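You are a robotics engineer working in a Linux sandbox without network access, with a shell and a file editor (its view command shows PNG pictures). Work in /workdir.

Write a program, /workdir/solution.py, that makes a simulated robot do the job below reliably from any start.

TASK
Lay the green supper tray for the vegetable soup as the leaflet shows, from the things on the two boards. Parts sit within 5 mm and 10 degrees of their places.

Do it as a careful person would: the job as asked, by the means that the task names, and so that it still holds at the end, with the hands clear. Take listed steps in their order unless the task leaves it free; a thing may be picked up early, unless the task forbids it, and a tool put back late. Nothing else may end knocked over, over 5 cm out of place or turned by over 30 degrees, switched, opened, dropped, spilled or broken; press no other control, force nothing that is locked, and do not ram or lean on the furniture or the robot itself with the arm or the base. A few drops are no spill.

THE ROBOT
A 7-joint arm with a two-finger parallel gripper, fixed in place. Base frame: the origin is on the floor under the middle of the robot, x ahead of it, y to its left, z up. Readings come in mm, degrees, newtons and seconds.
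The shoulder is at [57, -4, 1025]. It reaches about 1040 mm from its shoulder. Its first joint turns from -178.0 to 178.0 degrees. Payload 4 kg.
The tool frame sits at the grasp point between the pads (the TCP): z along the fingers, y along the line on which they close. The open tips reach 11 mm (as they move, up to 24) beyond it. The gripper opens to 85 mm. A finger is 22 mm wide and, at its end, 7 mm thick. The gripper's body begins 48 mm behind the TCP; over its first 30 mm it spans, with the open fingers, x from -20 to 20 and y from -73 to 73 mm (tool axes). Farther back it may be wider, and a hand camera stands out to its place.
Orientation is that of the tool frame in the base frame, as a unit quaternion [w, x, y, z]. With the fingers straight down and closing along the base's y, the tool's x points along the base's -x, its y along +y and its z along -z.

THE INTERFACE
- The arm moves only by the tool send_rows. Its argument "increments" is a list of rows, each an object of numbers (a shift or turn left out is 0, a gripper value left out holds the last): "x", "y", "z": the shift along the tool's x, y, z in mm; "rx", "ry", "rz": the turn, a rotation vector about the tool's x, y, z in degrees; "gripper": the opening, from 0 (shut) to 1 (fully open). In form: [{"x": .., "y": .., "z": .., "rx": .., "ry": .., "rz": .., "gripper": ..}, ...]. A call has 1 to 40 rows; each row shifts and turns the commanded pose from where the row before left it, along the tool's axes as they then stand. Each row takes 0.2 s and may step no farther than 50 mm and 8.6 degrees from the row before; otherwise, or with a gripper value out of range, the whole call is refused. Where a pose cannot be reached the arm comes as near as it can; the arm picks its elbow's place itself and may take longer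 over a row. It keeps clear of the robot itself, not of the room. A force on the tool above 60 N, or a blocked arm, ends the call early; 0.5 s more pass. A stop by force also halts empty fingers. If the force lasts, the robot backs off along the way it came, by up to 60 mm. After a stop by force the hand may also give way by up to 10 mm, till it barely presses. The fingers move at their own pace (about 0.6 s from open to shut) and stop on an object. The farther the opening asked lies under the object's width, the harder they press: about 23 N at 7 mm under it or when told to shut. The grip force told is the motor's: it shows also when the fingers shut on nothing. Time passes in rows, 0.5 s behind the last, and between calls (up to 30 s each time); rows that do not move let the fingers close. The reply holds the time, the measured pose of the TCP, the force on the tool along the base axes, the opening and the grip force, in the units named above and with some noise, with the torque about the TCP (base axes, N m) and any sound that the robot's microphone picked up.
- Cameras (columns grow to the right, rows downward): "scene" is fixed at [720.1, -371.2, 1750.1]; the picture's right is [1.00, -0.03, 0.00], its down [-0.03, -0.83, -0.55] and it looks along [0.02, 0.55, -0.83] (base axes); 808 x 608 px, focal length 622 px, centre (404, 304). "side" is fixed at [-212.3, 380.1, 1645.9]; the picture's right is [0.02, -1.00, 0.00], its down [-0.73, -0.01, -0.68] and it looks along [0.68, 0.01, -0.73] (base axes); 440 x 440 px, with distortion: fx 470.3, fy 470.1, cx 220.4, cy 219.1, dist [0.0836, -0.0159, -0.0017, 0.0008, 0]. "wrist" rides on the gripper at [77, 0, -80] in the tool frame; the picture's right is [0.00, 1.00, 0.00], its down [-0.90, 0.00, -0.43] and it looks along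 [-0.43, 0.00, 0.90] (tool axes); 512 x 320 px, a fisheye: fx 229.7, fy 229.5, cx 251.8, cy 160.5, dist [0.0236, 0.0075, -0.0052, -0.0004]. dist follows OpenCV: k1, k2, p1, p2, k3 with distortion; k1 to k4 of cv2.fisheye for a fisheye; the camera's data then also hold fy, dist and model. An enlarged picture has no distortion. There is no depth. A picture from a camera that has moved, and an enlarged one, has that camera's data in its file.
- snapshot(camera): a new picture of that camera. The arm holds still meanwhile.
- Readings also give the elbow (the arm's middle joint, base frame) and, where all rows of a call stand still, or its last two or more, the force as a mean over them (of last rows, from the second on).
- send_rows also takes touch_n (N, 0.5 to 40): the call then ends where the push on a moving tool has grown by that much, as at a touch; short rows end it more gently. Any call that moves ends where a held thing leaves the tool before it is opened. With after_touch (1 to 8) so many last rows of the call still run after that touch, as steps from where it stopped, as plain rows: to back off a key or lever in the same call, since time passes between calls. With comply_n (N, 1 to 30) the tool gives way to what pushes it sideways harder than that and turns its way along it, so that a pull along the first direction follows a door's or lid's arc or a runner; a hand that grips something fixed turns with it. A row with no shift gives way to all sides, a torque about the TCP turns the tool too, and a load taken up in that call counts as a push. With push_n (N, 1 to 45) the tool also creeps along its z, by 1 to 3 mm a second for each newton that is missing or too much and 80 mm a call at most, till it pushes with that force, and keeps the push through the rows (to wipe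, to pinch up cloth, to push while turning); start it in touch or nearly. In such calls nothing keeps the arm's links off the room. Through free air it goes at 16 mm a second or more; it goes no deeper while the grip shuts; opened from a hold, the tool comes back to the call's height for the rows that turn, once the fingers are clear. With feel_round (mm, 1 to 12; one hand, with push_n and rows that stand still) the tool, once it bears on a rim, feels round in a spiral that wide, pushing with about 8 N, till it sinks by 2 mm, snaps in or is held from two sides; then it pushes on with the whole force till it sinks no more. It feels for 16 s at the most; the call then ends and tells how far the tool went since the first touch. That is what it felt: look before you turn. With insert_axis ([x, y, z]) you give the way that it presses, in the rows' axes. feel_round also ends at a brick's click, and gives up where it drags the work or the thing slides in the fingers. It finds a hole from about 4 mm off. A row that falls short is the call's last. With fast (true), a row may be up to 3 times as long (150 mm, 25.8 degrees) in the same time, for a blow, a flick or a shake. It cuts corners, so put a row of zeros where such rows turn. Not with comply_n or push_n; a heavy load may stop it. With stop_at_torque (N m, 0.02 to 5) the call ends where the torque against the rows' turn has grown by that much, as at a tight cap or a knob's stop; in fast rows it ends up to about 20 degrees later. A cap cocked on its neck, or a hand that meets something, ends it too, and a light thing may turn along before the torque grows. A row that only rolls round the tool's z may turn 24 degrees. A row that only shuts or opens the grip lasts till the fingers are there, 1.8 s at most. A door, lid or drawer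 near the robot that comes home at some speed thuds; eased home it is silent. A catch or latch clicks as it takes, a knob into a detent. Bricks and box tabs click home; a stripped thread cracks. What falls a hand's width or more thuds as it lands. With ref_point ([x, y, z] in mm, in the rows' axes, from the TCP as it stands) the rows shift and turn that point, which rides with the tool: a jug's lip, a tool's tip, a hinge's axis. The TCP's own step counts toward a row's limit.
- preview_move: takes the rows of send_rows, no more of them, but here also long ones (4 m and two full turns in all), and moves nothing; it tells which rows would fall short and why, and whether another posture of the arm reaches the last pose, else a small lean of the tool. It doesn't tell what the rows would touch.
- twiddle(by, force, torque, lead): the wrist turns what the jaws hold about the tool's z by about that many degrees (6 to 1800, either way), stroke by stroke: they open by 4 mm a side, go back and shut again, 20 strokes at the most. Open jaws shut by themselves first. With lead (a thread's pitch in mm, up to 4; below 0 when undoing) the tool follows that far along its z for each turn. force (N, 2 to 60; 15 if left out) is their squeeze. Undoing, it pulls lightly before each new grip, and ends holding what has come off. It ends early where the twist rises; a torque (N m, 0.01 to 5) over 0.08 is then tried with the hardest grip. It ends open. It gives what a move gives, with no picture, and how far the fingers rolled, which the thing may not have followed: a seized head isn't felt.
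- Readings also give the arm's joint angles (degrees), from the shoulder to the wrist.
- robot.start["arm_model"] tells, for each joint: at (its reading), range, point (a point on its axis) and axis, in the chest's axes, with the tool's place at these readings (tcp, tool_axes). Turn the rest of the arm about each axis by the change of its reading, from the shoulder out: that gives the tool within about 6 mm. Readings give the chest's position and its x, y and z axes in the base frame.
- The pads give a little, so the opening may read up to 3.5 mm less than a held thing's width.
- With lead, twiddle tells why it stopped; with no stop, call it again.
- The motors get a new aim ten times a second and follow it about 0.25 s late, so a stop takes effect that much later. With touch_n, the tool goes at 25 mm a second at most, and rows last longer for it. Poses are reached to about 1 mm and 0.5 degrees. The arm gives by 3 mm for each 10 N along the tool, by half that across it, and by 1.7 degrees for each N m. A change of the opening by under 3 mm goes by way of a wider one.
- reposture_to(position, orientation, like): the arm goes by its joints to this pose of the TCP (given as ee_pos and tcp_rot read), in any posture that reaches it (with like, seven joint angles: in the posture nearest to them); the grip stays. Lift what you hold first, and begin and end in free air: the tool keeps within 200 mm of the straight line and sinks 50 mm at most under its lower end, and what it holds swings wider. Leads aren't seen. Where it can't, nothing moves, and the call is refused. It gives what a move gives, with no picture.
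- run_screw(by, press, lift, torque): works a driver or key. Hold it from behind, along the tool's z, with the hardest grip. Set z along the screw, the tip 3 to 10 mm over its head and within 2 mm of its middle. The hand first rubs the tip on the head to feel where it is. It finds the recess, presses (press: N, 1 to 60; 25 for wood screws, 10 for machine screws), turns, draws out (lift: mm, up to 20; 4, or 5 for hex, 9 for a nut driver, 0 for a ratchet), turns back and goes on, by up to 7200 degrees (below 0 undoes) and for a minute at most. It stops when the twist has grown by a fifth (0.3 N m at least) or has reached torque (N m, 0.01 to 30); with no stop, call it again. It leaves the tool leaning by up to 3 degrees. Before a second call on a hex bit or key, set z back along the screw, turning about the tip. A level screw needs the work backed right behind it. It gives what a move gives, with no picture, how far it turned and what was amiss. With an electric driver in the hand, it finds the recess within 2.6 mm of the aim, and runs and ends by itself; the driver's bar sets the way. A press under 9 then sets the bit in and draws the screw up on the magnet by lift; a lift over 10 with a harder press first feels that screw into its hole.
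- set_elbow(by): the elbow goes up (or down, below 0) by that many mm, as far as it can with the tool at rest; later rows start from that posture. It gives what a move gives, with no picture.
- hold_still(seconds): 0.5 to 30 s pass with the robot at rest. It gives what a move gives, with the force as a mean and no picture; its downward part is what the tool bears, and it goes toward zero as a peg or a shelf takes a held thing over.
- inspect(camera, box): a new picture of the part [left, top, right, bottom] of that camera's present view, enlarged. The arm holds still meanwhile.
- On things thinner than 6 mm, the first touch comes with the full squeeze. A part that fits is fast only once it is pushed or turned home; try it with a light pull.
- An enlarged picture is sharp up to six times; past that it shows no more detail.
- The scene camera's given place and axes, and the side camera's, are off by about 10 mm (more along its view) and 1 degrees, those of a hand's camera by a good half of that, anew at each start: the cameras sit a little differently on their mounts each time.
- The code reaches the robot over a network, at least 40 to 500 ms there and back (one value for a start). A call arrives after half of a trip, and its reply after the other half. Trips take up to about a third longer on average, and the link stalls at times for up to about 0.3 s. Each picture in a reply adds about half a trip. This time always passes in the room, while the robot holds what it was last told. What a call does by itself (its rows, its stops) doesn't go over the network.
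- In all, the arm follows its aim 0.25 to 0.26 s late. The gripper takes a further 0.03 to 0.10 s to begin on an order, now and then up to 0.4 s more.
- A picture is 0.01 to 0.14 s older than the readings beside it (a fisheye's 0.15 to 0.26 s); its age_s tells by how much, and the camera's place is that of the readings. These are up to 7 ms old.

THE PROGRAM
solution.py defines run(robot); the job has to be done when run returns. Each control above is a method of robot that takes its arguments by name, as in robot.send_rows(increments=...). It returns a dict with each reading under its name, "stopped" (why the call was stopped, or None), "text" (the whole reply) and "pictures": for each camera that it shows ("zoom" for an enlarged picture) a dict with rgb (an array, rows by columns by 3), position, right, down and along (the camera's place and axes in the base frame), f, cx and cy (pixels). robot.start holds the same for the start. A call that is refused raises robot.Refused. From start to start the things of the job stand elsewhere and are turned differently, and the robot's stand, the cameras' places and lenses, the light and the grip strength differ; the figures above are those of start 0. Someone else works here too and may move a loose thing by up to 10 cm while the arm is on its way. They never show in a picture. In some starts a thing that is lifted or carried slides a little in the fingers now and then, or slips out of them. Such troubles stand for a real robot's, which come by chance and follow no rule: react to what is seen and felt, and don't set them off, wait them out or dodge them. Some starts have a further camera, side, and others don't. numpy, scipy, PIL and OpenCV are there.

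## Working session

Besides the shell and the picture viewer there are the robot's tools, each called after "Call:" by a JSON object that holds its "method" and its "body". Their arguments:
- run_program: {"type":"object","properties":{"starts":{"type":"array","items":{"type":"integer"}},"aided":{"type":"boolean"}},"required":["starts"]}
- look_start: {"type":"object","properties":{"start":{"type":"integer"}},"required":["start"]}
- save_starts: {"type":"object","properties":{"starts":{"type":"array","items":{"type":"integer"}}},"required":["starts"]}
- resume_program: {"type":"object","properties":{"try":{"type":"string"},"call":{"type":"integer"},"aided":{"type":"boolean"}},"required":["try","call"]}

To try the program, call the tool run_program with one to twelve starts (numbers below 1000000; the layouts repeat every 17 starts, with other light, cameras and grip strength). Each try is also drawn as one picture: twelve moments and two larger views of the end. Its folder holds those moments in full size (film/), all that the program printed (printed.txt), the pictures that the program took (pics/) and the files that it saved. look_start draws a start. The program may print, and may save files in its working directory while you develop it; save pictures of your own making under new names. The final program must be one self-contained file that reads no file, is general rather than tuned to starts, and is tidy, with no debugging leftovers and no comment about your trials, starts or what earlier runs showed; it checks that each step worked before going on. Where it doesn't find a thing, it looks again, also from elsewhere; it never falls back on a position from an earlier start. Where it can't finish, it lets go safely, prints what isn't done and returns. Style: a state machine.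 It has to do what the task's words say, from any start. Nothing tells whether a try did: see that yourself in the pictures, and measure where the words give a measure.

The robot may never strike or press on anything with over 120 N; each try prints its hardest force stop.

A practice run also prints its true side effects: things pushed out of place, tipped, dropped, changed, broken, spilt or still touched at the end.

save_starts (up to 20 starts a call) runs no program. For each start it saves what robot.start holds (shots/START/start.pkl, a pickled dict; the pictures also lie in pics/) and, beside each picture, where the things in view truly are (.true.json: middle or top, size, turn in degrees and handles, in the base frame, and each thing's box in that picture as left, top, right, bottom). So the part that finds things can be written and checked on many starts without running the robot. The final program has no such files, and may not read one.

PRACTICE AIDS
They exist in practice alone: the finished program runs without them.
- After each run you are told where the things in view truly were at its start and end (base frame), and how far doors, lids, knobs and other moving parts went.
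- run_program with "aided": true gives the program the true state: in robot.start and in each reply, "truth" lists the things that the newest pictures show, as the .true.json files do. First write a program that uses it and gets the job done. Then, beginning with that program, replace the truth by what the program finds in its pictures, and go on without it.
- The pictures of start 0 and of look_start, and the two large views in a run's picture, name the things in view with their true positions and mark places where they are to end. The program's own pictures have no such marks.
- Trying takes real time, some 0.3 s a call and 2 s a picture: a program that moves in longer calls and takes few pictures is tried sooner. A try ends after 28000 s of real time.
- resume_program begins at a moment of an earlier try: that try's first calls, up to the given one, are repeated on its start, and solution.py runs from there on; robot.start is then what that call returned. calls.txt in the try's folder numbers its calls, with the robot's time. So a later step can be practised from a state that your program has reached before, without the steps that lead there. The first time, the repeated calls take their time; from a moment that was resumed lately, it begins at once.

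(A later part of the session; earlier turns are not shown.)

```bash
cd /workdir; cat src/f_fit.py src/g_watch.py
```

```text
# ---------------------------------------------------------------- fitting shapes to pictures

SCATTER = np.vstack([np.zeros(6), np.random.default_rng(0).normal(size=(400, 6))])


def hidden(thing, points, eye, grown):
    """Which points the thing hides from the eye."""
    back = inverse(thing.pose)
    points, eye = apply(back, points), apply(back, eye)
    directions = unit(eye - points)
    blocked = np.zeros(len(points), bool)
    near = np.linalg.norm(np.cross(thing.shape.middle - points, directions), axis=1) < thing.shape.radius + grown
    for solid in thing.shape.solids if near.any() else []:
        entry, leaving = solid.span(points[near], directions[near], grown)
        blocked[near] |= (leaving > np.maximum(entry, 1.0)) & (entry < np.linalg.norm(eye - points[near], axis=1) - 25)
    return blocked


def in_sight(points, picture, others):
    """Which points are in the picture, with neither the hand nor the other things before them."""
    blocked = ~picture.shows(picture.project(points))
    for other in [*others, *([picture.hand] if picture.hand else [])]:
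        blocked |= hidden(other, points, picture.eye, 1.2)
    return ~blocked


def edge_points(thing, picture, count):
    """Evenly spread points on the edges that a picture should show of a thing, and the edges' directions."""
    eye = apply(inverse(thing.pose), picture.eye)
    segments = [np.stack([line, np.roll(line, 1, axis=0)], axis=1) for line in thing.shape.lines]
    segments += [solid.seen_edges(eye) for solid in thing.shape.solids if thing.shape.outlined]
    starts, ends = apply(thing.pose, np.vstack(segments)).transpose(1, 0, 2)
    lengths = np.linalg.norm(np.cross(ends - starts, unit(starts - picture.eye)), axis=1)
    lengths *= lengths > 0.3 * np.linalg.norm(ends - starts, axis=1)
    at = (np.arange(count) + 0.5) / count * lengths.sum()
    k = np.searchsorted(np.cumsum(lengths), at)
    back = ((np.cumsum(lengths)[k] - at) / lengths[k])[:, None]
    points = ends[k] * (1 - back) + starts[k] * back
    front = ~hidden(thing, points, picture.eye, -0.4)
    return points[front], unit(ends[k] - starts[k])[front]


@lru_cache(maxsize=None)
def painted_points(shape):
    """Points on a shape's coloured faces, with their normals and colours."""
    points, normals, colours = [], [], []
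    for solid in shape.solids:
        if solid.colour:
            on_faces, outward = solid.surface(shape.radius / 7)
            points.append(on_faces)
            normals.append(outward)
            colours.append(np.where(outward[:, 2] > 0.95, solid.top_colour, solid.colour))
    return np.vstack(points), np.vstack(normals), np.concatenate(colours)


def face_points(thing, picture):
    """Painted points that face the camera, with their colours and their shares of the view."""
    points, normals, colours = painted_points(thing.shape)
    points = apply(thing.pose, points)
    facing = np.einsum('ij,ij->i', normals @ thing.pose[:3, :3].T, unit(picture.eye - points))
    front = facing > 0.25
    front[front] = ~hidden(thing, points[front], picture.eye, -0.4)
    return points[front], colours[front], facing[front] / max(facing[front].sum(), 1e-9)


def edge_angles(picture, points, tangents):
    step = picture.project(points + 0.1 * tangents) - picture.project(points)
    return np.arctan2(step[..., 1], step[..., 0])


def rate_moves(thing, pictures, moves, slack):
    """Roughly how well the thing would match the pictures after each of some small moves."""
    scores = np.zeros(len(moves))
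    for picture in pictures:
        def pixels(points):
            return picture.project(points @ moves[:, :3, :3].transpose(0, 2, 1) + moves[:, None, :3, 3])

        points, tangents = edge_points(thing, picture, 90)
        directions = np.round(edge_angles(picture, points, tangents) * DIRECTIONS / np.pi).astype(int) % DIRECTIONS
        radius = int(2 ** np.clip(np.round(np.log2(slack * picture.scale(thing.middle))), 0, 3))
        for direction in np.unique(directions):
            there = pixels(points[directions == direction])
            scores += sample(picture.edge_map(direction, radius), there).sum(1) / len(points)
        points, colours, shares = face_points(thing, picture)
        for colour in np.unique(colours):
            there = pixels(points[colours == colour])
            scores += sample(picture.colour_map(colour), there) @ shares[colours == colour]
    return scores


class Edges:
    """The edges that a picture shows close to those expected of a thing."""

    def __init__(self, thing, picture, others, reach):
        points, tangents = edge_points(thing, picture, 320)
        seen = in_sight(points, picture, others)
        self.share = seen.sum() / max(len(seen), 1)
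        self.points, tangents = points[seen], tangents[seen]
        self.across = unit(np.cross(tangents, self.points - picture.eye))
        self.pixel = 1 / picture.scale(thing.middle)
        step = min(0.6 * self.pixel, reach / 4)
        offsets = np.arange(-reach - step, reach + 2 * step, step)
        slopes = sample(picture.slopes, picture.project(self.points[:, None] + offsets[:, None] * self.across[:, None]))
        contrast = edge_contrast(slopes, edge_angles(picture, self.points, tangents)[:, None])
        before, here, after = contrast[:, :-2], contrast[:, 1:-1], contrast[:, 2:]
        peaks = (here > before) & (here >= after)
        self.strengths = edge_match(here) * peaks
        self.offsets = offsets[1:-1] + step * np.where(peaks, peak_offset(before, here, after), 0)
        self.tolerance = float(np.hypot(0.45, 0.7 * self.pixel))

    def weights(self, expected, tolerance):
        return self.strengths * np.exp(-0.5 * ((self.offsets - expected) / tolerance) ** 2)


def moved_by(change, frame):
    """The move in the base frame that shifts and turns by six values in another frame."""
    return frame @ shift(*change[:3]) @ turn(*change[3:]) @ inverse(frame)


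def refine(thing, pictures, others, spread, frame=None, start=None):
    """Fits the thing's pose to the pictures' edges, from where it is or from another start.

    spread says how far it may well have shifted along and turned about the axes of frame.
    """
    frame = shift(*thing.middle) if frame is None else frame
    stiffness = np.diag(1 / np.maximum(spread, 1e-4) ** 2)
    begun = inverse(frame) @ (start or thing).pose @ inverse(thing.pose) @ frame
    change = np.append(begun[:3, 3], rotation_vector(begun))
    for reach in (4.5, 3.0, 2.0):
        trial = replace(thing, pose=moved_by(change, frame) @ thing.pose)
        found = [Edges(trial, picture, others, reach) for picture in pictures]
        pivot = apply(frame, change[:3])
        levers = [np.hstack([edges.across @ frame[:3, :3],
                             np.radians(np.cross(edges.points - pivot, edges.across)) @ frame[:3, :3]])
                  for edges in found]
        step = np.zeros(6)
        for looseness in np.geomspace(reach / 2, reach / 6, 7):
            system, pull = stiffness.copy(), -stiffness @ change
            for edges, lever in zip(found, levers):
                weights = edges.weights((lever @ step)[:, None], max(looseness, edges.tolerance))
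                total = weights.sum(1) + 1e-9
                trust = total / (total + 0.25) * 0.1 / edges.tolerance ** 2
                system += lever.T @ (lever * trust[:, None])
                pull += lever.T @ (trust * (weights * edges.offsets).sum(1) / total)
            step = np.linalg.solve(system, pull)
        change += step
    return replace(thing, pose=moved_by(change, frame) @ thing.pose)


@dataclass
class Match:
    thing: Thing
    edges: float      # the share of its visible edges that the pictures bear out
    colour: float     # the same for its colours
    sight: float      # how much of it is in sight, summed over the pictures

    @property
    def quality(self):
        return (self.edges + 0.6 * min(self.colour, 0.65)) / 1.6

    @property
    def evidence(self):
        return self.sight * (self.quality - CHANCE)

    @property
    def good(self):
        return self.quality > 0.45 and self.edges > 0.4 and self.colour > 0.22 and self.sight > 0.2

    @property
    def clear(self):
        return self.good and self.edges > 0.55


def judge(thing, pictures, others):
    """How well the pictures bear out a thing; not at all where it would only be a twin's double."""
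    edges, colour, sight = 0.0, 0.0, 1e-9
    double = any(other.shape is thing.shape and thing.shape.hull.holds(apply(inverse(other.pose), thing.middle), 4)
                 for other in others)
    for picture in [] if double else pictures:
        found = Edges(thing, picture, others, 2.0)
        points, colours, shares = face_points(thing, picture)
        shares = shares * in_sight(points, picture, others)
        if found.share > 0.1 and shares.any():
            tones = sample(picture.tones, picture.project(points))
            colour += found.share * sum(colour_match(tones[colours == name], name) @ shares[colours == name]
                                        for name in np.unique(colours)) / shares.sum()
            edges += found.share * found.weights(0, found.tolerance).max(1).mean()
            sight += found.share
    return Match(thing, edges / sight, colour / sight, sight)


def moves_of(changes, frame):
    """moved_by for many changes at once."""
    moves = np.tile(np.eye(4), (len(changes), 1, 1))
    moves[:, :3, :3] = Rotation.from_rotvec(changes[:, 3:], degrees=True).as_matrix()
    moves[:, :3, 3] = changes[:, :3]
    return frame @ moves @ inverse(frame)


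def home_in(thing, pictures, spread, frame):
    """Takes the thing to where it matches best, by ever smaller moves; spread is that of the first ones."""
    spread, change = np.array(spread, float), np.zeros(6)
    size = max(*spread[:3], *np.radians(spread[3:]) * thing.shape.radius)
    for share in 0.6 ** np.arange(np.log(0.7 / size) / np.log(0.6)):
        changes = change + SCATTER * spread * share
        here = moved_by(change, frame)
        moves = moves_of(changes, frame) @ inverse(here)
        scores = rate_moves(replace(thing, pose=here @ thing.pose), pictures, moves, size * share / 2)
        change = changes[(scores - 0.004 * ((changes / np.maximum(spread, 1e-4)) ** 2).sum(1)).argmax()]
    return replace(thing, pose=moved_by(change, frame) @ thing.pose)


def track(thing, pictures, others, spread, frame=None):
    """The best match of a thing close to its expected pose."""
    frame = shift(*thing.middle) if frame is None else frame
    near, far = (judge(refine(thing, pictures, others, spread, frame, start), pictures, others)
                 for start in (thing, home_in(thing, pictures, spread, frame)))
    return far if far.quality > near.quality + 0.02 else near


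def best_of(matches):
    return max(matches, key=lambda match: (match.good, match.evidence))


def search(thing, pictures, others, floor, centre, radius, keep=4, loose=False):
    """The best match of a thing that rests, turned anyhow, within a radius of the centre.

    floor gives the height that it would rest on at each spot, or NaN where it cannot be.
    A loose thing may also lean on something.
    """
    step = max(5.0, thing.shape.radius / 8)
    spin_step = np.degrees(step / thing.shape.radius)
    tiles = int(np.ceil(radius / max(90, thing.shape.radius)))
    half = radius / tiles
    inner = grid(*[np.arange(step / 2 - half, half, step)] * 2, [0])
    middle = thing.middle
    rise = middle[2] - thing.bottom
    seeds = []
    for tile in grid(*[np.arange(half - radius, radius, 2 * half)] * 2, [0]) + centre:
        spots = tile + inner
        spots[:, 2] = floor(spots) + rise
        spots = spots[np.isfinite(spots[:, 2])]
        if not len(spots):
            continue
        tile = np.median(spots, axis=0)
        showing = [picture for picture in pictures if picture.shows(picture.project(spots)).mean() > 0.1]
        moves = moves_of(np.pad(spots - tile, ((0, 0), (0, 3))), np.eye(4))
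        for spin in np.arange(0, thing.period, spin_step) if thing.turns else [0]:
            trial = replace(thing, pose=shift(*tile) @ turn(z=spin) @ shift(*-middle) @ thing.pose)
            scores = rate_moves(trial, showing, moves, step / 2)
            seeds += [(scores[k], spots[k], moves[k] @ trial.pose) for k in np.argsort(-scores)[:40]]
    spread = np.array([step, step, 6 * loose, 7 * loose, 7 * loose, spin_step * thing.turns])
    chosen, matches = [], [Match(thing, 0.0, 0.0, 0.0)]
    for score, spot, pose in sorted(seeds, key=lambda seed: -seed[0]):
        if score > 0 and len(chosen) < keep and all(np.linalg.norm(spot - other) > 2 * step for other in chosen):
            chosen.append(spot)
            matches.append(track(replace(thing, pose=pose), pictures, others, spread))
    return best_of(matches)


def tumble(thing, pictures, others, table, keep=24):
    """The best match of a thing that is about where it is thought to be, but leans anyhow."""
    shape, seeds = thing.shape, []
    moves = moves_of(grid(*[np.arange(-28, 29, 7)] * 3, [0], [0], [0]), np.eye(4))
    for lean, spin in product(range(20, 101, 20), range(0, shape.symmetry or 1, 20)):
        for around in np.linspace(0, 360, round(18 * np.sin(np.radians(lean))), endpoint=False):
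            turned = turn(z=around) @ turn(y=lean) @ turn(z=spin)
            trial = replace(thing, pose=shift(*thing.middle) @ turned @ shift(*-shape.middle))
            scores = rate_moves(trial, pictures, moves, 4) * (trial.bottom + moves[:, 2, 3] > table - 4)
            seeds.append((scores.max(), replace(trial, pose=moves[scores.argmax()] @ trial.pose)))
    seeds.sort(key=lambda seed: -seed[0])
    return best_of(track(trial, pictures, others, (7, 7, 7, 10, 10, 10)) for _, trial in seeds[:keep])


# ---------------------------------------------------------------- looking

TABLE_HEIGHT = 730.0                   # until the survey has measured it
SIGHT = CAMERA_IN_TOOL @ turn(x=14)    # looks into the middle of what the fingers leave free
SIGHT_PITCH = angle_between(SIGHT[:3, 2], UP)
SURE = 0.72                            # a share of edges that a displaced shape does not reach
LOOSE = 5, 5, 5, 6, 6, 5               # the spread of a fit in which a thing may lean
# Views along the tray, which differ enough to calibrate the camera: sideways, away, aside, slant.
SURVEY = ((-330, 340, 10, 10), (0, 340, -70, -10), (0, 260, -60, 35), (0, 260, 0, -25),
          (0, 340, 0, 10), (0, 260, 60, 35), (0, 340, 70, 0), (330, 340, 0, 10))


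class Watcher:
    """Moves the hand camera about and keeps the world's things up to date from its pictures."""

    def __init__(self, robot, arm, world):
        self.robot, self.arm, self.world = robot, arm, world
        self.lens = robot.start['pictures']['wrist']
        self.mount, self.white = shift(), np.full(3, 200.0)

    def picture(self, target, radius):
        """An enlarged picture of all within a radius of the target, from where the hand is."""
        local = apply(inverse(self.arm.tool @ CAMERA_IN_TOOL @ self.mount), target)
        centre, focal = np.array([self.lens['cx'], self.lens['cy']]), self.lens['f']
        limits = centre - [0.78 * focal, centre[1]], centre + [0.78 * focal, 0.68 * focal]
        middle = centre + focal * np.radians(angle_between(local, UP)) * unit(local[:2])
        middle = np.clip(middle, limits[0] + 30, limits[1] - 30)
        half = focal * np.arctan(radius / np.linalg.norm(local))
        part = np.clip([middle - half, middle + half], *limits).astype(int).ravel().tolist()
        picture = Picture(self.robot.inspect(camera='wrist', box=part)['pictures']['zoom'], self.arm.gap)
        picture.pose, picture.white = picture.given @ self.mount, self.white
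        return picture

    def go(self, tool):
        self.arm.travel(Relief(self.world).route(self.arm.aim, tool, hand_shape(round(self.arm.gap)).points))

    def viewpoint(self, target, away, aside=0, slant=0):
        """A clear pose within reach from which the camera sees the target; None if there is none."""
        relief, hand = Relief(self.world), hand_shape(round(self.arm.gap)).points
        changes = product((0, -25, 25, -50, 50, -80, 80), (0, 10, 20, 30, 40, -15), (0, 40, 80))
        for turned, steeper, farther in sorted(changes, key=lambda c: abs(c[0]) / 2 + abs(c[1]) + c[2] / 5):
            tool = downward(bearing(target) + aside + turned, SIGHT_PITCH + slant + steeper)
            tool = shift(*(target - apply(tool @ SIGHT, (0, 0, away + farther)))) @ tool
            if reach_margin(tool) > 8 and relief.above(apply(tool, hand), relief.roof).min() > 10:
                return tool
        return None

    def views(self, target, away, ways=((0, 0),), radius=None):
        """Pictures of a target from each (aside, slant) that the arm can take."""
        pictures = []
        for way in ways:
            tool = self.viewpoint(target, away, *way)
            if tool is not None:
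                self.go(tool)
                pictures.append(self.picture(target, radius or 0.62 * away))
        return pictures

    def get_ready(self, target):
        """Rights the arm's posture if need be, high above the target, and takes the fingers out of the view."""
        arm = self.arm
        high = self.viewpoint(target, 350) if arm.askew else None
        if high is not None:
            raised = shift(z=high[2, 3] - arm.aim[2, 3]) @ arm.aim
            self.go(raised if reach_margin(raised) > 0 else high)
            arm.reposture(high)
        arm.open_to(FULL_OPENING)

    def all_round(self, target, away):
        return self.views(target, away, ((0, 0), (-60, 18), (60, 18)))

    # ------------------------------------------------------------ the first survey

    def tray_in(self, pictures, centre, radius):
        return search(Thing('tray', TRAY, shift()), pictures, [],
                      lambda spots: np.full(len(spots), self.world.table), centre, radius)

    def glimpse_tray(self):
        """Roughly where the tray is: by the fixed camera, or else by looking round with the hand."""
        rows, columns = self.robot.start['pictures']['scene']['rgb'].shape[:2]
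        scene = Picture(self.robot.inspect(camera='scene', box=[0, 0, columns, rows])['pictures']['zoom'])
        scene.white = white_of([scene])
        match = self.tray_in([scene], SHOULDER + [350, 0, 0], 800)
        for direction in (0, 40, -40, 80, -80):
            if match.colour > 0.55 and match.edges > 0.25:
                return match.thing
            spot = apply(turn(z=direction), (600, 0, self.world.table))
            self.arm.reposture(self.viewpoint(spot, 420))
            pictures = self.views(spot, 420, radius=1000)
            pictures[0].white = white_of(pictures)
            match = self.tray_in(pictures, spot, 400)
        raise Setback('the green tray is not to be seen')

    def survey(self, stagger):
        """Calibrates the hand camera on the tablecloth, then finds the tray, the boards and the parts."""
        world = self.world
        glimpse = self.glimpse_tray()
        self.arm.reposture(self.viewpoint(glimpse.middle, 340, 0, 14))
        self.arm.open_to(FULL_OPENING)
        right = glimpse.along(np.cross(glimpse.middle, UP)).pose[:3, 0]    # the diner sits on the robot's side
        pictures = []
        for sideways, away, aside, slant in SURVEY:
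            target = glimpse.middle - right * (sideways + stagger)
            pictures += self.views(target, away, [(aside + stagger / 4, slant)], radius=1000)
        self.white = white_of(pictures)
        for picture in pictures:
            picture.white = self.white
        calibration = calibrate(pictures, world.table)
        if calibration is None:
            raise Setback('the pictures of the tablecloth do not agree')
        self.mount, world.table = calibration
        match = self.tray_in(pictures, glimpse.middle, 130)
        if not match.good:
            raise Setback('the green tray is not where it was glimpsed')
        world.tray, world.boards, world.ribs, world.parts = match.thing.along(right), [], [], {}
        self.find_boards(pictures)
        self.find_parts()

    def find_boards(self, pictures):
        world = self.world
        for _ in range(2):
            match = search(Thing('board', BOARD, shift()), pictures, [],
                           lambda spots: np.where(vacant(spots, world.supports, 90), world.table, np.nan),
                           world.tray.middle, 520, keep=6)
            if match.edges < 0.4 or match.colour < 0.25:
                raise Setback('a board is not to be seen')
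            world.boards.append(match.thing.along(world.tray.pose[:3, 0]))

    def find_parts(self):
        world = self.world
        scenes = [(board, self.views(board.middle, 320, ((0, 0), (50, 15), (-50, 15)))) for board in world.boards]
        for name, shape in SHAPES.items():
            part, others = Thing(name, shape, shift()), world.others(None)
            matches = []
            for board, pictures in scenes:
                if not any(match.clear for match in matches):
                    def floor(spots):
                        return np.where(vacant(spots, [board], 0), np.nan, self.free_floor(spots, others))

                    matches.append(search(replace(part, pose=board.pose), pictures, others, floor, board.middle, 170))
            match = best_of(matches)
            part.pose = match.thing.pose
            if not match.good and not self.find(part, [thing.middle for thing in world.supports]):
                raise Setback(f'the {name} is not to be seen')
            world.parts[name] = part
            if shape is TOAST:
                world.ribs.append(Thing('ribs', RIBS, part.pose))
            scenes.sort(key=lambda scene: distance(scene[0].pose, part.pose))

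    # ------------------------------------------------------------ keeping track

    def free_floor(self, spots, others):
        return np.where(vacant(spots, others, 6) & self.world.on_table(spots), self.world.floor(spots), np.nan)

    def refit(self, thing, pictures):
        """The best match of a resting thing: where it was, or as far off as someone may have pushed it."""
        others = self.world.others(thing)

        def floor(spots):
            return np.full(len(spots), self.world.table) if thing.shape is TRAY else self.free_floor(spots, others)

        match = track(thing, pictures, others, thing.sliding)
        if match.edges < SURE or not match.good:
            elsewhere = search(thing, pictures, others, floor, thing.middle, 115, keep=3)
            if elsewhere.good and elsewhere.quality > match.quality + 0.05:
                match = elsewhere
        return replace(match, thing=match.thing.along(thing.pose[:3, 0]))

    def confirm(self, thing, pictures):
        """Takes a resting thing's pose from the pictures; a new spot has to bear a look from three sides."""
        match = self.refit(thing, pictures)
        if match.good and match.thing.has_left(thing.pose):
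            match = self.refit(thing, self.all_round(match.thing.middle, 200 + thing.shape.radius / 2))
        if match.good:
            self.world.put(thing, match.thing.pose)
        return match.good

    def still_there(self, base, picture):
        """Whether what a held part is to stand on has kept its spot, for all that can be seen past the part."""
        others = self.world.others(base)
        match = judge(base, [picture], others)
        if match.sight > 0.2 and match.edges > 0.4:
            return True
        pictures = [self.picture(base.middle, 1000)]
        match = judge(refine(base, pictures, others, base.sliding), pictures, others)
        return match.sight < 0.12 or match.edges > 0.4 and not match.thing.has_left(base.pose)

    def doubtful(self, thing, pictures):
        """Whether pictures that should show a thing well do not."""
        match = judge(thing, pictures, self.world.others(thing))
        return match.sight > 0.55 * len(pictures) and match.edges < 0.33

    def refresh(self, pictures, but=None):
        """Follows up every thing that the pictures show to have left its spot."""
        for thing in [self.world.tray, *self.world.others(but)]:
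            if self.doubtful(thing, pictures) and not self.confirm(thing, pictures) and thing.shape is not TRAY:
                self.find(thing, [thing.middle])

    def settle(self, part):
        """A close look from three sides at a part that may lean; tells whether it was seen."""
        pictures, others = self.all_round(part.middle, 240), self.world.others(part)
        match = track(part, pictures, others, LOOSE)
        if match.colour > 0.3 and not match.clear:
            tumbled = tumble(match.thing, pictures, others, self.world.table)
            match = tumbled if tumbled.good and tumbled.edges > max(0.5, match.edges + 0.04) else match
        if match.good:
            part.pose = match.thing.pose
            corners = apply(part.pose, part.shape.corners)
            sunk = corners[:, 2].min() - self.world.floor(corners).max()
            if part.lean < 3 and abs(sunk) < 3:
                level = shift(*part.middle) @ swing(part.pose[:3, 2], UP) @ shift(*-part.middle) @ part.pose
                part.pose = shift(z=self.world.floor(corners).max() - level[2, 3]) @ level
                part.pose = refine(part, pictures, others, part.sliding).pose
            self.refresh(pictures, but=part)
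        return match.good

    def find(self, part, spots):
        """Looks for a part, standing or fallen, about each spot in turn; tells whether it was found."""
        world, others = self.world, self.world.others(part)
        relief = Relief(world, without=part)

        def on_things(points):
            tops = points[:, 2] - relief.above(points, relief.maps[0])
            return np.where(vacant(points, others, 6), np.nan, np.maximum(tops, world.floor(points)))

        for spot in spots:
            spot = np.append(spot[:2], world.table + 20)
            pictures = self.all_round(spot, 310)
            matches = [Match(part, 0.0, 0.0, 0.0)]
            if len(world.parts) == len(SHAPES):
                matches.append(track(replace(part, pose=world.place_of(part)), pictures, others, LOOSE))
            for floor, pose in product((lambda points: self.free_floor(points, others), on_things), part.shape.rests):
                if not any(match.clear for match in matches):
                    matches.append(search(replace(part, pose=pose), pictures, others, floor, spot, 170, loose=True))
            match = best_of(matches)
            if match.quality > 0.42:
                was, part.pose = part.pose, match.thing.pose
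                if self.settle(part):
                    return True
                part.pose = was
        return False
```

```bash
cd /workdir; cat src/a_head.py src/b_shapes.py
```

```text
"""Lays the green supper tray as the leaflet "Soup place setting" shows.

Every thing is a known shape whose pose is fitted to pictures of the hand camera.
A state machine (class Job) takes the leaflet's steps in order; for each part it
looks, plans a grasp, picks, carries, looks again, sets down and checks the result.
Lengths are in mm, angles in degrees, poses are 4 x 4 matrices in the base frame.
"""
from collections import Counter
from dataclasses import dataclass, field, replace
from functools import cached_property, lru_cache
from itertools import compress, product

import cv2
import numpy as np
from scipy.optimize import least_squares
from scipy.spatial import ConvexHull
from scipy.spatial.transform import Rotation

UP = np.array([0.0, 0.0, 1.0])


# ---------------------------------------------------------------- poses

def shift(x=0.0, y=0.0, z=0.0):
    pose = np.eye(4)
    pose[:3, 3] = x, y, z
    return pose


def turn(x=0.0, y=0.0, z=0.0):
    """The pose of a rotation vector."""
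    pose = np.eye(4)
    pose[:3, :3] = Rotation.from_rotvec([x, y, z], degrees=True).as_matrix()
    return pose


def inverse(pose):
    return np.linalg.inv(pose)


def apply(pose, points):
    return np.asarray(points, float) @ pose[:3, :3].T + pose[:3, 3]


def unit(vectors):
    vectors = np.asarray(vectors, float)
    return vectors / np.maximum(np.linalg.norm(vectors, axis=-1, keepdims=True), 1e-9)


def wrap(angle, period=360.0):
    return (angle + period / 2) % period - period / 2


def bearing(vector):
    return float(np.degrees(np.arctan2(vector[1], vector[0])))


def yaw(pose):
    return bearing(pose[:3, 0])


def angle_between(a, b):
    return float(np.degrees(np.arccos(np.clip(unit(a) @ unit(b), -1, 1))))


def rotation_vector(pose):
    return Rotation.from_matrix(pose[:3, :3]).as_rotvec(degrees=True)


def swing(a, b):
    """The shortest turn that takes direction a to direction b."""
    return turn(*(unit(np.cross(a, b)) * angle_between(a, b)))


def distance(a, b):
    return float(np.linalg.norm(a[:3, 3] - b[:3, 3]))


def grid(*axes):
    return np.stack(np.meshgrid(*axes, indexing='ij'), -1).reshape(-1, len(axes)).astype(float)


def downward(heading, pitch=0.0, roll=0.0):
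    """Fingers down with the camera towards heading; pitch points them towards the camera's side."""
    return turn(z=heading) @ turn(x=180) @ turn(y=pitch) @ turn(x=roll)


# ---------------------------------------------------------------- shapes

class Solid:
    """A convex body: its corners, bounding planes, edges and the colour that it shows."""

    def __init__(self, corners, colour=None, top_colour=None):
        hull = ConvexHull(corners)
        self.colour, self.top_colour = colour, top_colour or colour
        self.corners = hull.points[hull.vertices]
        self.planes = np.unique(hull.equations.round(4), axis=0)
        self.triangles = hull.points[hull.simplices]
        self.normals = hull.equations[:, :3]
        edges = [(*np.delete(hull.simplices[face], k), face, other)
                 for face, others in enumerate(hull.neighbors) for k, other in enumerate(others)
                 if face < other and self.normals[face] @ self.normals[other] < 0.99999]
        edges = np.array(edges)
        self.edges = hull.points[edges[:, :2]]
        self.edge_normals = self.normals[edges[:, 2:]]
        self.creased = np.einsum('ij,ij->i', *self.edge_normals.transpose(1, 0, 2)) < 0.85

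    def holds(self, point, grown):
        return (self.planes[:, :3] @ point + self.planes[:, 3]).max() < grown

    def span(self, origins, directions, grown=0.0):
        """Where lines enter and leave the body; they miss it where the entry lies past the exit."""
        slope = directions @ self.planes[:, :3].T
        slope = np.where(np.abs(slope) < 1e-7, 1e-7, slope)
        at = (grown - origins @ self.planes[:, :3].T - self.planes[:, 3]) / slope
        return np.where(slope < 0, at, -np.inf).max(-1), np.where(slope > 0, at, np.inf).min(-1)

    def seen_edges(self, eye):
        """The edges that make its outline from there, and its creases on that side."""
        facing = np.einsum('eij,ej->ei', self.edge_normals, eye - self.edges[:, 0]) > 0
        return self.edges[(facing[:, 0] != facing[:, 1]) | (facing[:, 0] & self.creased)]

    def surface(self, spacing):
        """Points spread evenly over the faces, with their normals."""
        a, b, c = self.triangles.transpose(1, 0, 2)
        areas = np.cumsum(np.linalg.norm(np.cross(b - a, c - a), axis=1) / 2)
        k = np.arange(max(8, int(areas[-1] / spacing ** 2))) + 0.5
        face = np.searchsorted(areas, k / len(k) * areas[-1])
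        s, t = np.sqrt(k * 0.7549 % 1)[:, None], (k * 0.5698 % 1)[:, None]
        return a[face] * (1 - s) + s * (b[face] * (1 - t) + c[face] * t), self.normals[face]


def box(xs, ys, zs):
    return [(x, y, z) for x in xs for y in ys for z in zs]


def circle(radius, z, x=0.0, count=40):
    a = np.arange(count) * 2 * np.pi / count
    return np.column_stack([x + radius * np.cos(a), radius * np.sin(a), np.full(count, float(z))])


def revolve(profile, count=32):
    return np.vstack([circle(radius, z, count=count) for radius, z in profile])


def rounded(length, width, radius, z):
    """The outline of a rectangle with round corners."""
    a = np.radians([quarter * 90 + step for quarter in range(4) for step in range(0, 91, 15)])
    sx, sy = np.repeat([1, -1, -1, 1], 7), np.repeat([1, 1, -1, -1], 7)
    return np.column_stack([sx * (length / 2 - radius) + radius * np.cos(a),
                            sy * (width / 2 - radius) + radius * np.sin(a), np.full(28, float(z))])


def mirrored(half):
    """A closed outline from its half at y >= 0."""
    half = np.array(half, float)
    return np.vstack([half, (half * [1, -1, 1])[-2:0:-1]])


# How things may rest besides upright, as rotation vectors; from each a grasp leads to an earlier one.
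FALLEN = {'pot': [(0, 90, 0)], 'cruet': [(0, 90, 0)], 'toast': [(0, 87.5, 0), (90, 0, 0)],
          'rack': [(0, 90, 0), (90, 0, 0), (180, 0, 0)]}


@dataclass(eq=False)
class Shape:
    """A kind of thing; its origin is the middle of its foot as it stands in the leaflet."""
    kind: str
    solids: list
    symmetry: float                              # the turn that leaves it the same; 0 if round
    lines: list = field(default_factory=list)    # closed lines to be seen on it, besides its edges
    outlined: bool = True                        # whether its solids' edges are to be seen

    def __post_init__(self):
        self.corners = np.vstack([solid.corners for solid in self.solids])
        self.hull = Solid(self.corners)
        self.height = self.corners[:, 2].max()
        self.middle = np.array([0, 0, self.height / 2])
        self.radius = np.linalg.norm(self.corners - self.middle, axis=1).max()
        self.points = np.vstack([self.corners] + [solid.surface(7)[0] for solid in self.solids])
        self.twists = [turn(z=spin) for spin in range(0, 360, self.symmetry or 15)]
        self.rests = [shift()] + [self.resting(turn(*way)) for way in FALLEN.get(self.kind, [])]

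    def resting(self, turned):
        """Its pose when it rests, turned so, with its middle over the origin."""
        pose = turned @ shift(*-self.middle)
        return shift(z=-apply(pose, self.corners)[:, 2].min()) @ pose


def pot_shape(colour):
    return Shape('pot', [Solid(revolve([(14.5, 0), (15.5, 1), (15.5, 50), (12.5, 58.5), (1, 61)]), colour)], 0)


def cruet_shape(oil, label, cap):
    return Shape('cruet', [Solid(revolve([(17, 0), (18, 1), (18, 33)])),
                           Solid(revolve([(18.1, 33), (18.1, 60.3)]), label),
                           Solid(revolve([(18, 60.3), (18, 70.5), (9, 91.3)]), oil),
                           Solid(revolve([(8.8, 91.3), (8.8, 102)], 20)),
                           Solid(revolve([(10.8, 102), (10.8, 115), (9.8, 116)]), cap)], 0)


def rack_shape():
    fin = [(-6, 6), (6, 6), (-6, 23.7), (6, 23.7), (-1.7, 31), (1.7, 31)]
    fins = [Solid([(k * SLOT_PITCH + x, y, z) for x, z in fin for y in (-26.1, 26.1)], 'steel')
            for k in (-1.5, -0.5, 0.5, 1.5)]
    return Shape('rack', [Solid(box((-45, 45), (-26.8, 26.8), (0, 6)), 'steel')] + fins, 180)


def toast_shape():
    half = [(45.5, 0), (47.5, 45), (43, 51), (37, 55), (20, 57.3), (0, 58)]
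    return Shape('toast', [Solid([(side * x, y, z) for x, z in half for side in (-1, 1)
                                  for y in (-5.4, 5.4)], 'toast')], 180)


def spoon_shape():
    rim = mirrored([(-63.5, 0, 28), (-61.5, 6, 26.5), (-57, 11.5, 24), (-49, 16.5, 20), (-39, 18.6, 16),
                    (-29, 17.6, 12.5), (-19, 14.6, 10), (-9, 11, 8), (1, 8.5, 7), (13, 7, 6.5), (30, 6.5, 6),
                    (48, 6.8, 5), (57, 6.6, 4), (61.5, 4.2, 3), (63.3, 0, 2.5)])
    keel = np.array([(-52, 0, 12), (-35, 0, 3), (-14, 0, 0), (1, 0, 1), (13, 0, 2), (57, 0, 0)])
    whole = np.vstack([rim, keel])
    return Shape('spoon', [Solid(whole[(whole[:, 0] >= a) & (whole[:, 0] <= b)], 'yellow')
                           for a, b in ((-70, -9), (-9, 13), (13, 70))], 360, [rim], outlined=False)


SOCKETS = {'olive oil cruet': (-73, 19.25), 'salt pot': (-24, 16.75),
           'pepper pot': (24, 16.75), 'almond oil cruet': (73, 19.25)}   # place along the block, radius
SOCKET_FLOOR, BLOCK_TOP = 5.5, 26.0
SLOT_PITCH, SLOT_FLOOR = 25.5, 6.0
SAUCER_FLOOR = 4.5
TRAY_FLOOR, BOARD_TOP = 3.2, 9.0
TRAY_WALL = ((-8.5, -3.7, -2.2, 0.0, 0.5), (TRAY_FLOOR, 9.6, 16, 16, 0))   # height by distance from the rim

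TRAY = Shape('tray', [Solid(np.vstack([rounded(306, 201, 18, 0), rounded(320, 215, 25, 14.7)]), 'green')], 180)
BOARD = Shape('board', [Solid(np.vstack([rounded(280, 215, 12, z) for z in (0, BOARD_TOP)]), 'beech')], 180)
BLOCK = Shape('block', [Solid(box((-100, 100), (-27, 27), (0, BLOCK_TOP)), 'walnut')], 180,
              [circle(radius, BLOCK_TOP, x) for x, radius in SOCKETS.values()])
SAUCER = Shape('saucer', [Solid(revolve([(31, 0), (46.7, 8), (60.9, 17.6)], 64), 'yellow')], 0)
BOWL = Shape('bowl', [Solid(revolve([(24, 0), (38, 13), (45.5, 26), (50.2, 38), (52, 54)], 56), 'yellow', 'cream')], 0,
             [circle(49.4, 53.8, count=56)])
TOAST = toast_shape()
RIBS = Shape('ribs', [Solid(box((-31, 31), (-14.5, 14.5), (0, 14)))], 180)    # that hold a toast up on the board

# The parts, the plainest to see first.
SHAPES = {'cruet block': BLOCK, 'bowl': BOWL, 'saucer': SAUCER, 'toast rack': rack_shape(),
          'olive oil cruet': cruet_shape('olive', 'navy', 'red'),
          'almond oil cruet': cruet_shape('almond', 'purple', 'white'),
          'far toast': TOAST, 'middle toast': TOAST, 'near toast': TOAST,
          'pepper pot': pot_shape('black'), 'salt pot': pot_shape('white'), 'spoon': spoon_shape()}

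# The leaflet, in the order of its steps: what each part stands on, and its pose there.
# The tray's x runs to the diner's right, its y away from the diner.
LEAFLET = {
    'cruet block': ('tray', shift(0, 66.5, TRAY_FLOOR)),
    **{name: ('cruet block', shift(SOCKETS[name][0], 0, SOCKET_FLOOR))
       for name in ('salt pot', 'pepper pot', 'olive oil cruet', 'almond oil cruet')},
    'saucer': ('tray', shift(-82.8, -31, TRAY_FLOOR)),
    'bowl': ('saucer', shift(0, 0, SAUCER_FLOOR)),
    'toast rack': ('tray', shift(97.8, -31, TRAY_FLOOR) @ turn(z=90)),
    **{name: ('toast rack', shift(k * SLOT_PITCH, 0, SLOT_FLOOR) @ turn(z=-90))
       for name, k in (('far toast', 1), ('middle toast', 0), ('near toast', -1))},
    'spoon': ('tray', shift(13, -39, TRAY_FLOOR) @ turn(z=-90)),
}


# ---------------------------------------------------------------- the hand

CAMERA_IN_TOOL = np.array([[0, -0.9035, -0.4286, 77], [1, 0, 0, 0], [0, -0.4286, 0.9035, -80], [0, 0, 0, 1]])
FULL_OPENING, PAD_HALF_WIDTH = 85.0, 11.0


def fingertip(opening):
    """How far the tips reach beyond the TCP."""
    return float(np.sqrt(57.5 ** 2 - (opening / 2 - 5.7) ** 2) - 33)


@lru_cache(maxsize=None)
def hand_shape(opening):
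    """The gripper and its cameras in the tool frame, at an opening in whole mm."""
    y, z = opening / 2, fingertip(opening)
    crank = np.interp(opening, (0, 45, 85), (57, 62, 62.5)), np.interp(opening, (0, 45, 85), (-65, -77, -89))

    def link(half_width, *joints):
        return [(x, jy + 7 * np.cos(a), jz + 7 * np.sin(a)) for x in (-half_width, half_width)
                for jy, jz in joints for a in np.arange(8) * np.pi / 4]

    finger = [box((-11, 11), (y, y + 7), (z - 37.5, z)),
              box((-7.5, 7.5), (y + 7, y + 13.5), (z - 40, z - 6.5)),
              link(13.5, (y + 7.5, z - 44), (y + 26, z - 50), crank),
              link(13.5, (y + 7.5, z - 44), (13, -78)),
              link(19.5, (0.7 * y + 9, 0.7 * z - 54), (13, -78)),
              link(8, (31, -84), crank)]
    body = [box((-12, 12), (-16, 16), (-50,)) + box((-15, 15), (-42, 42), (-84, -103)),
            revolve([(38, -103), (38, -150), (46, -152), (46, -260)], 12),
            box((-55, -32), (-16, 16), (-121, -84)),
            box((37, 77), (-50, 50), (-169, -139)),
            apply(shift(81, 0, -101) @ turn(y=-25), box((-48, 14), (-14, 14), (-14, 14)))]
    parts = [np.array(part) * [1, side, 1] for part in finger for side in (-1, 1)] + body
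    return Shape('hand', [Solid(part) for part in parts], 180)
```

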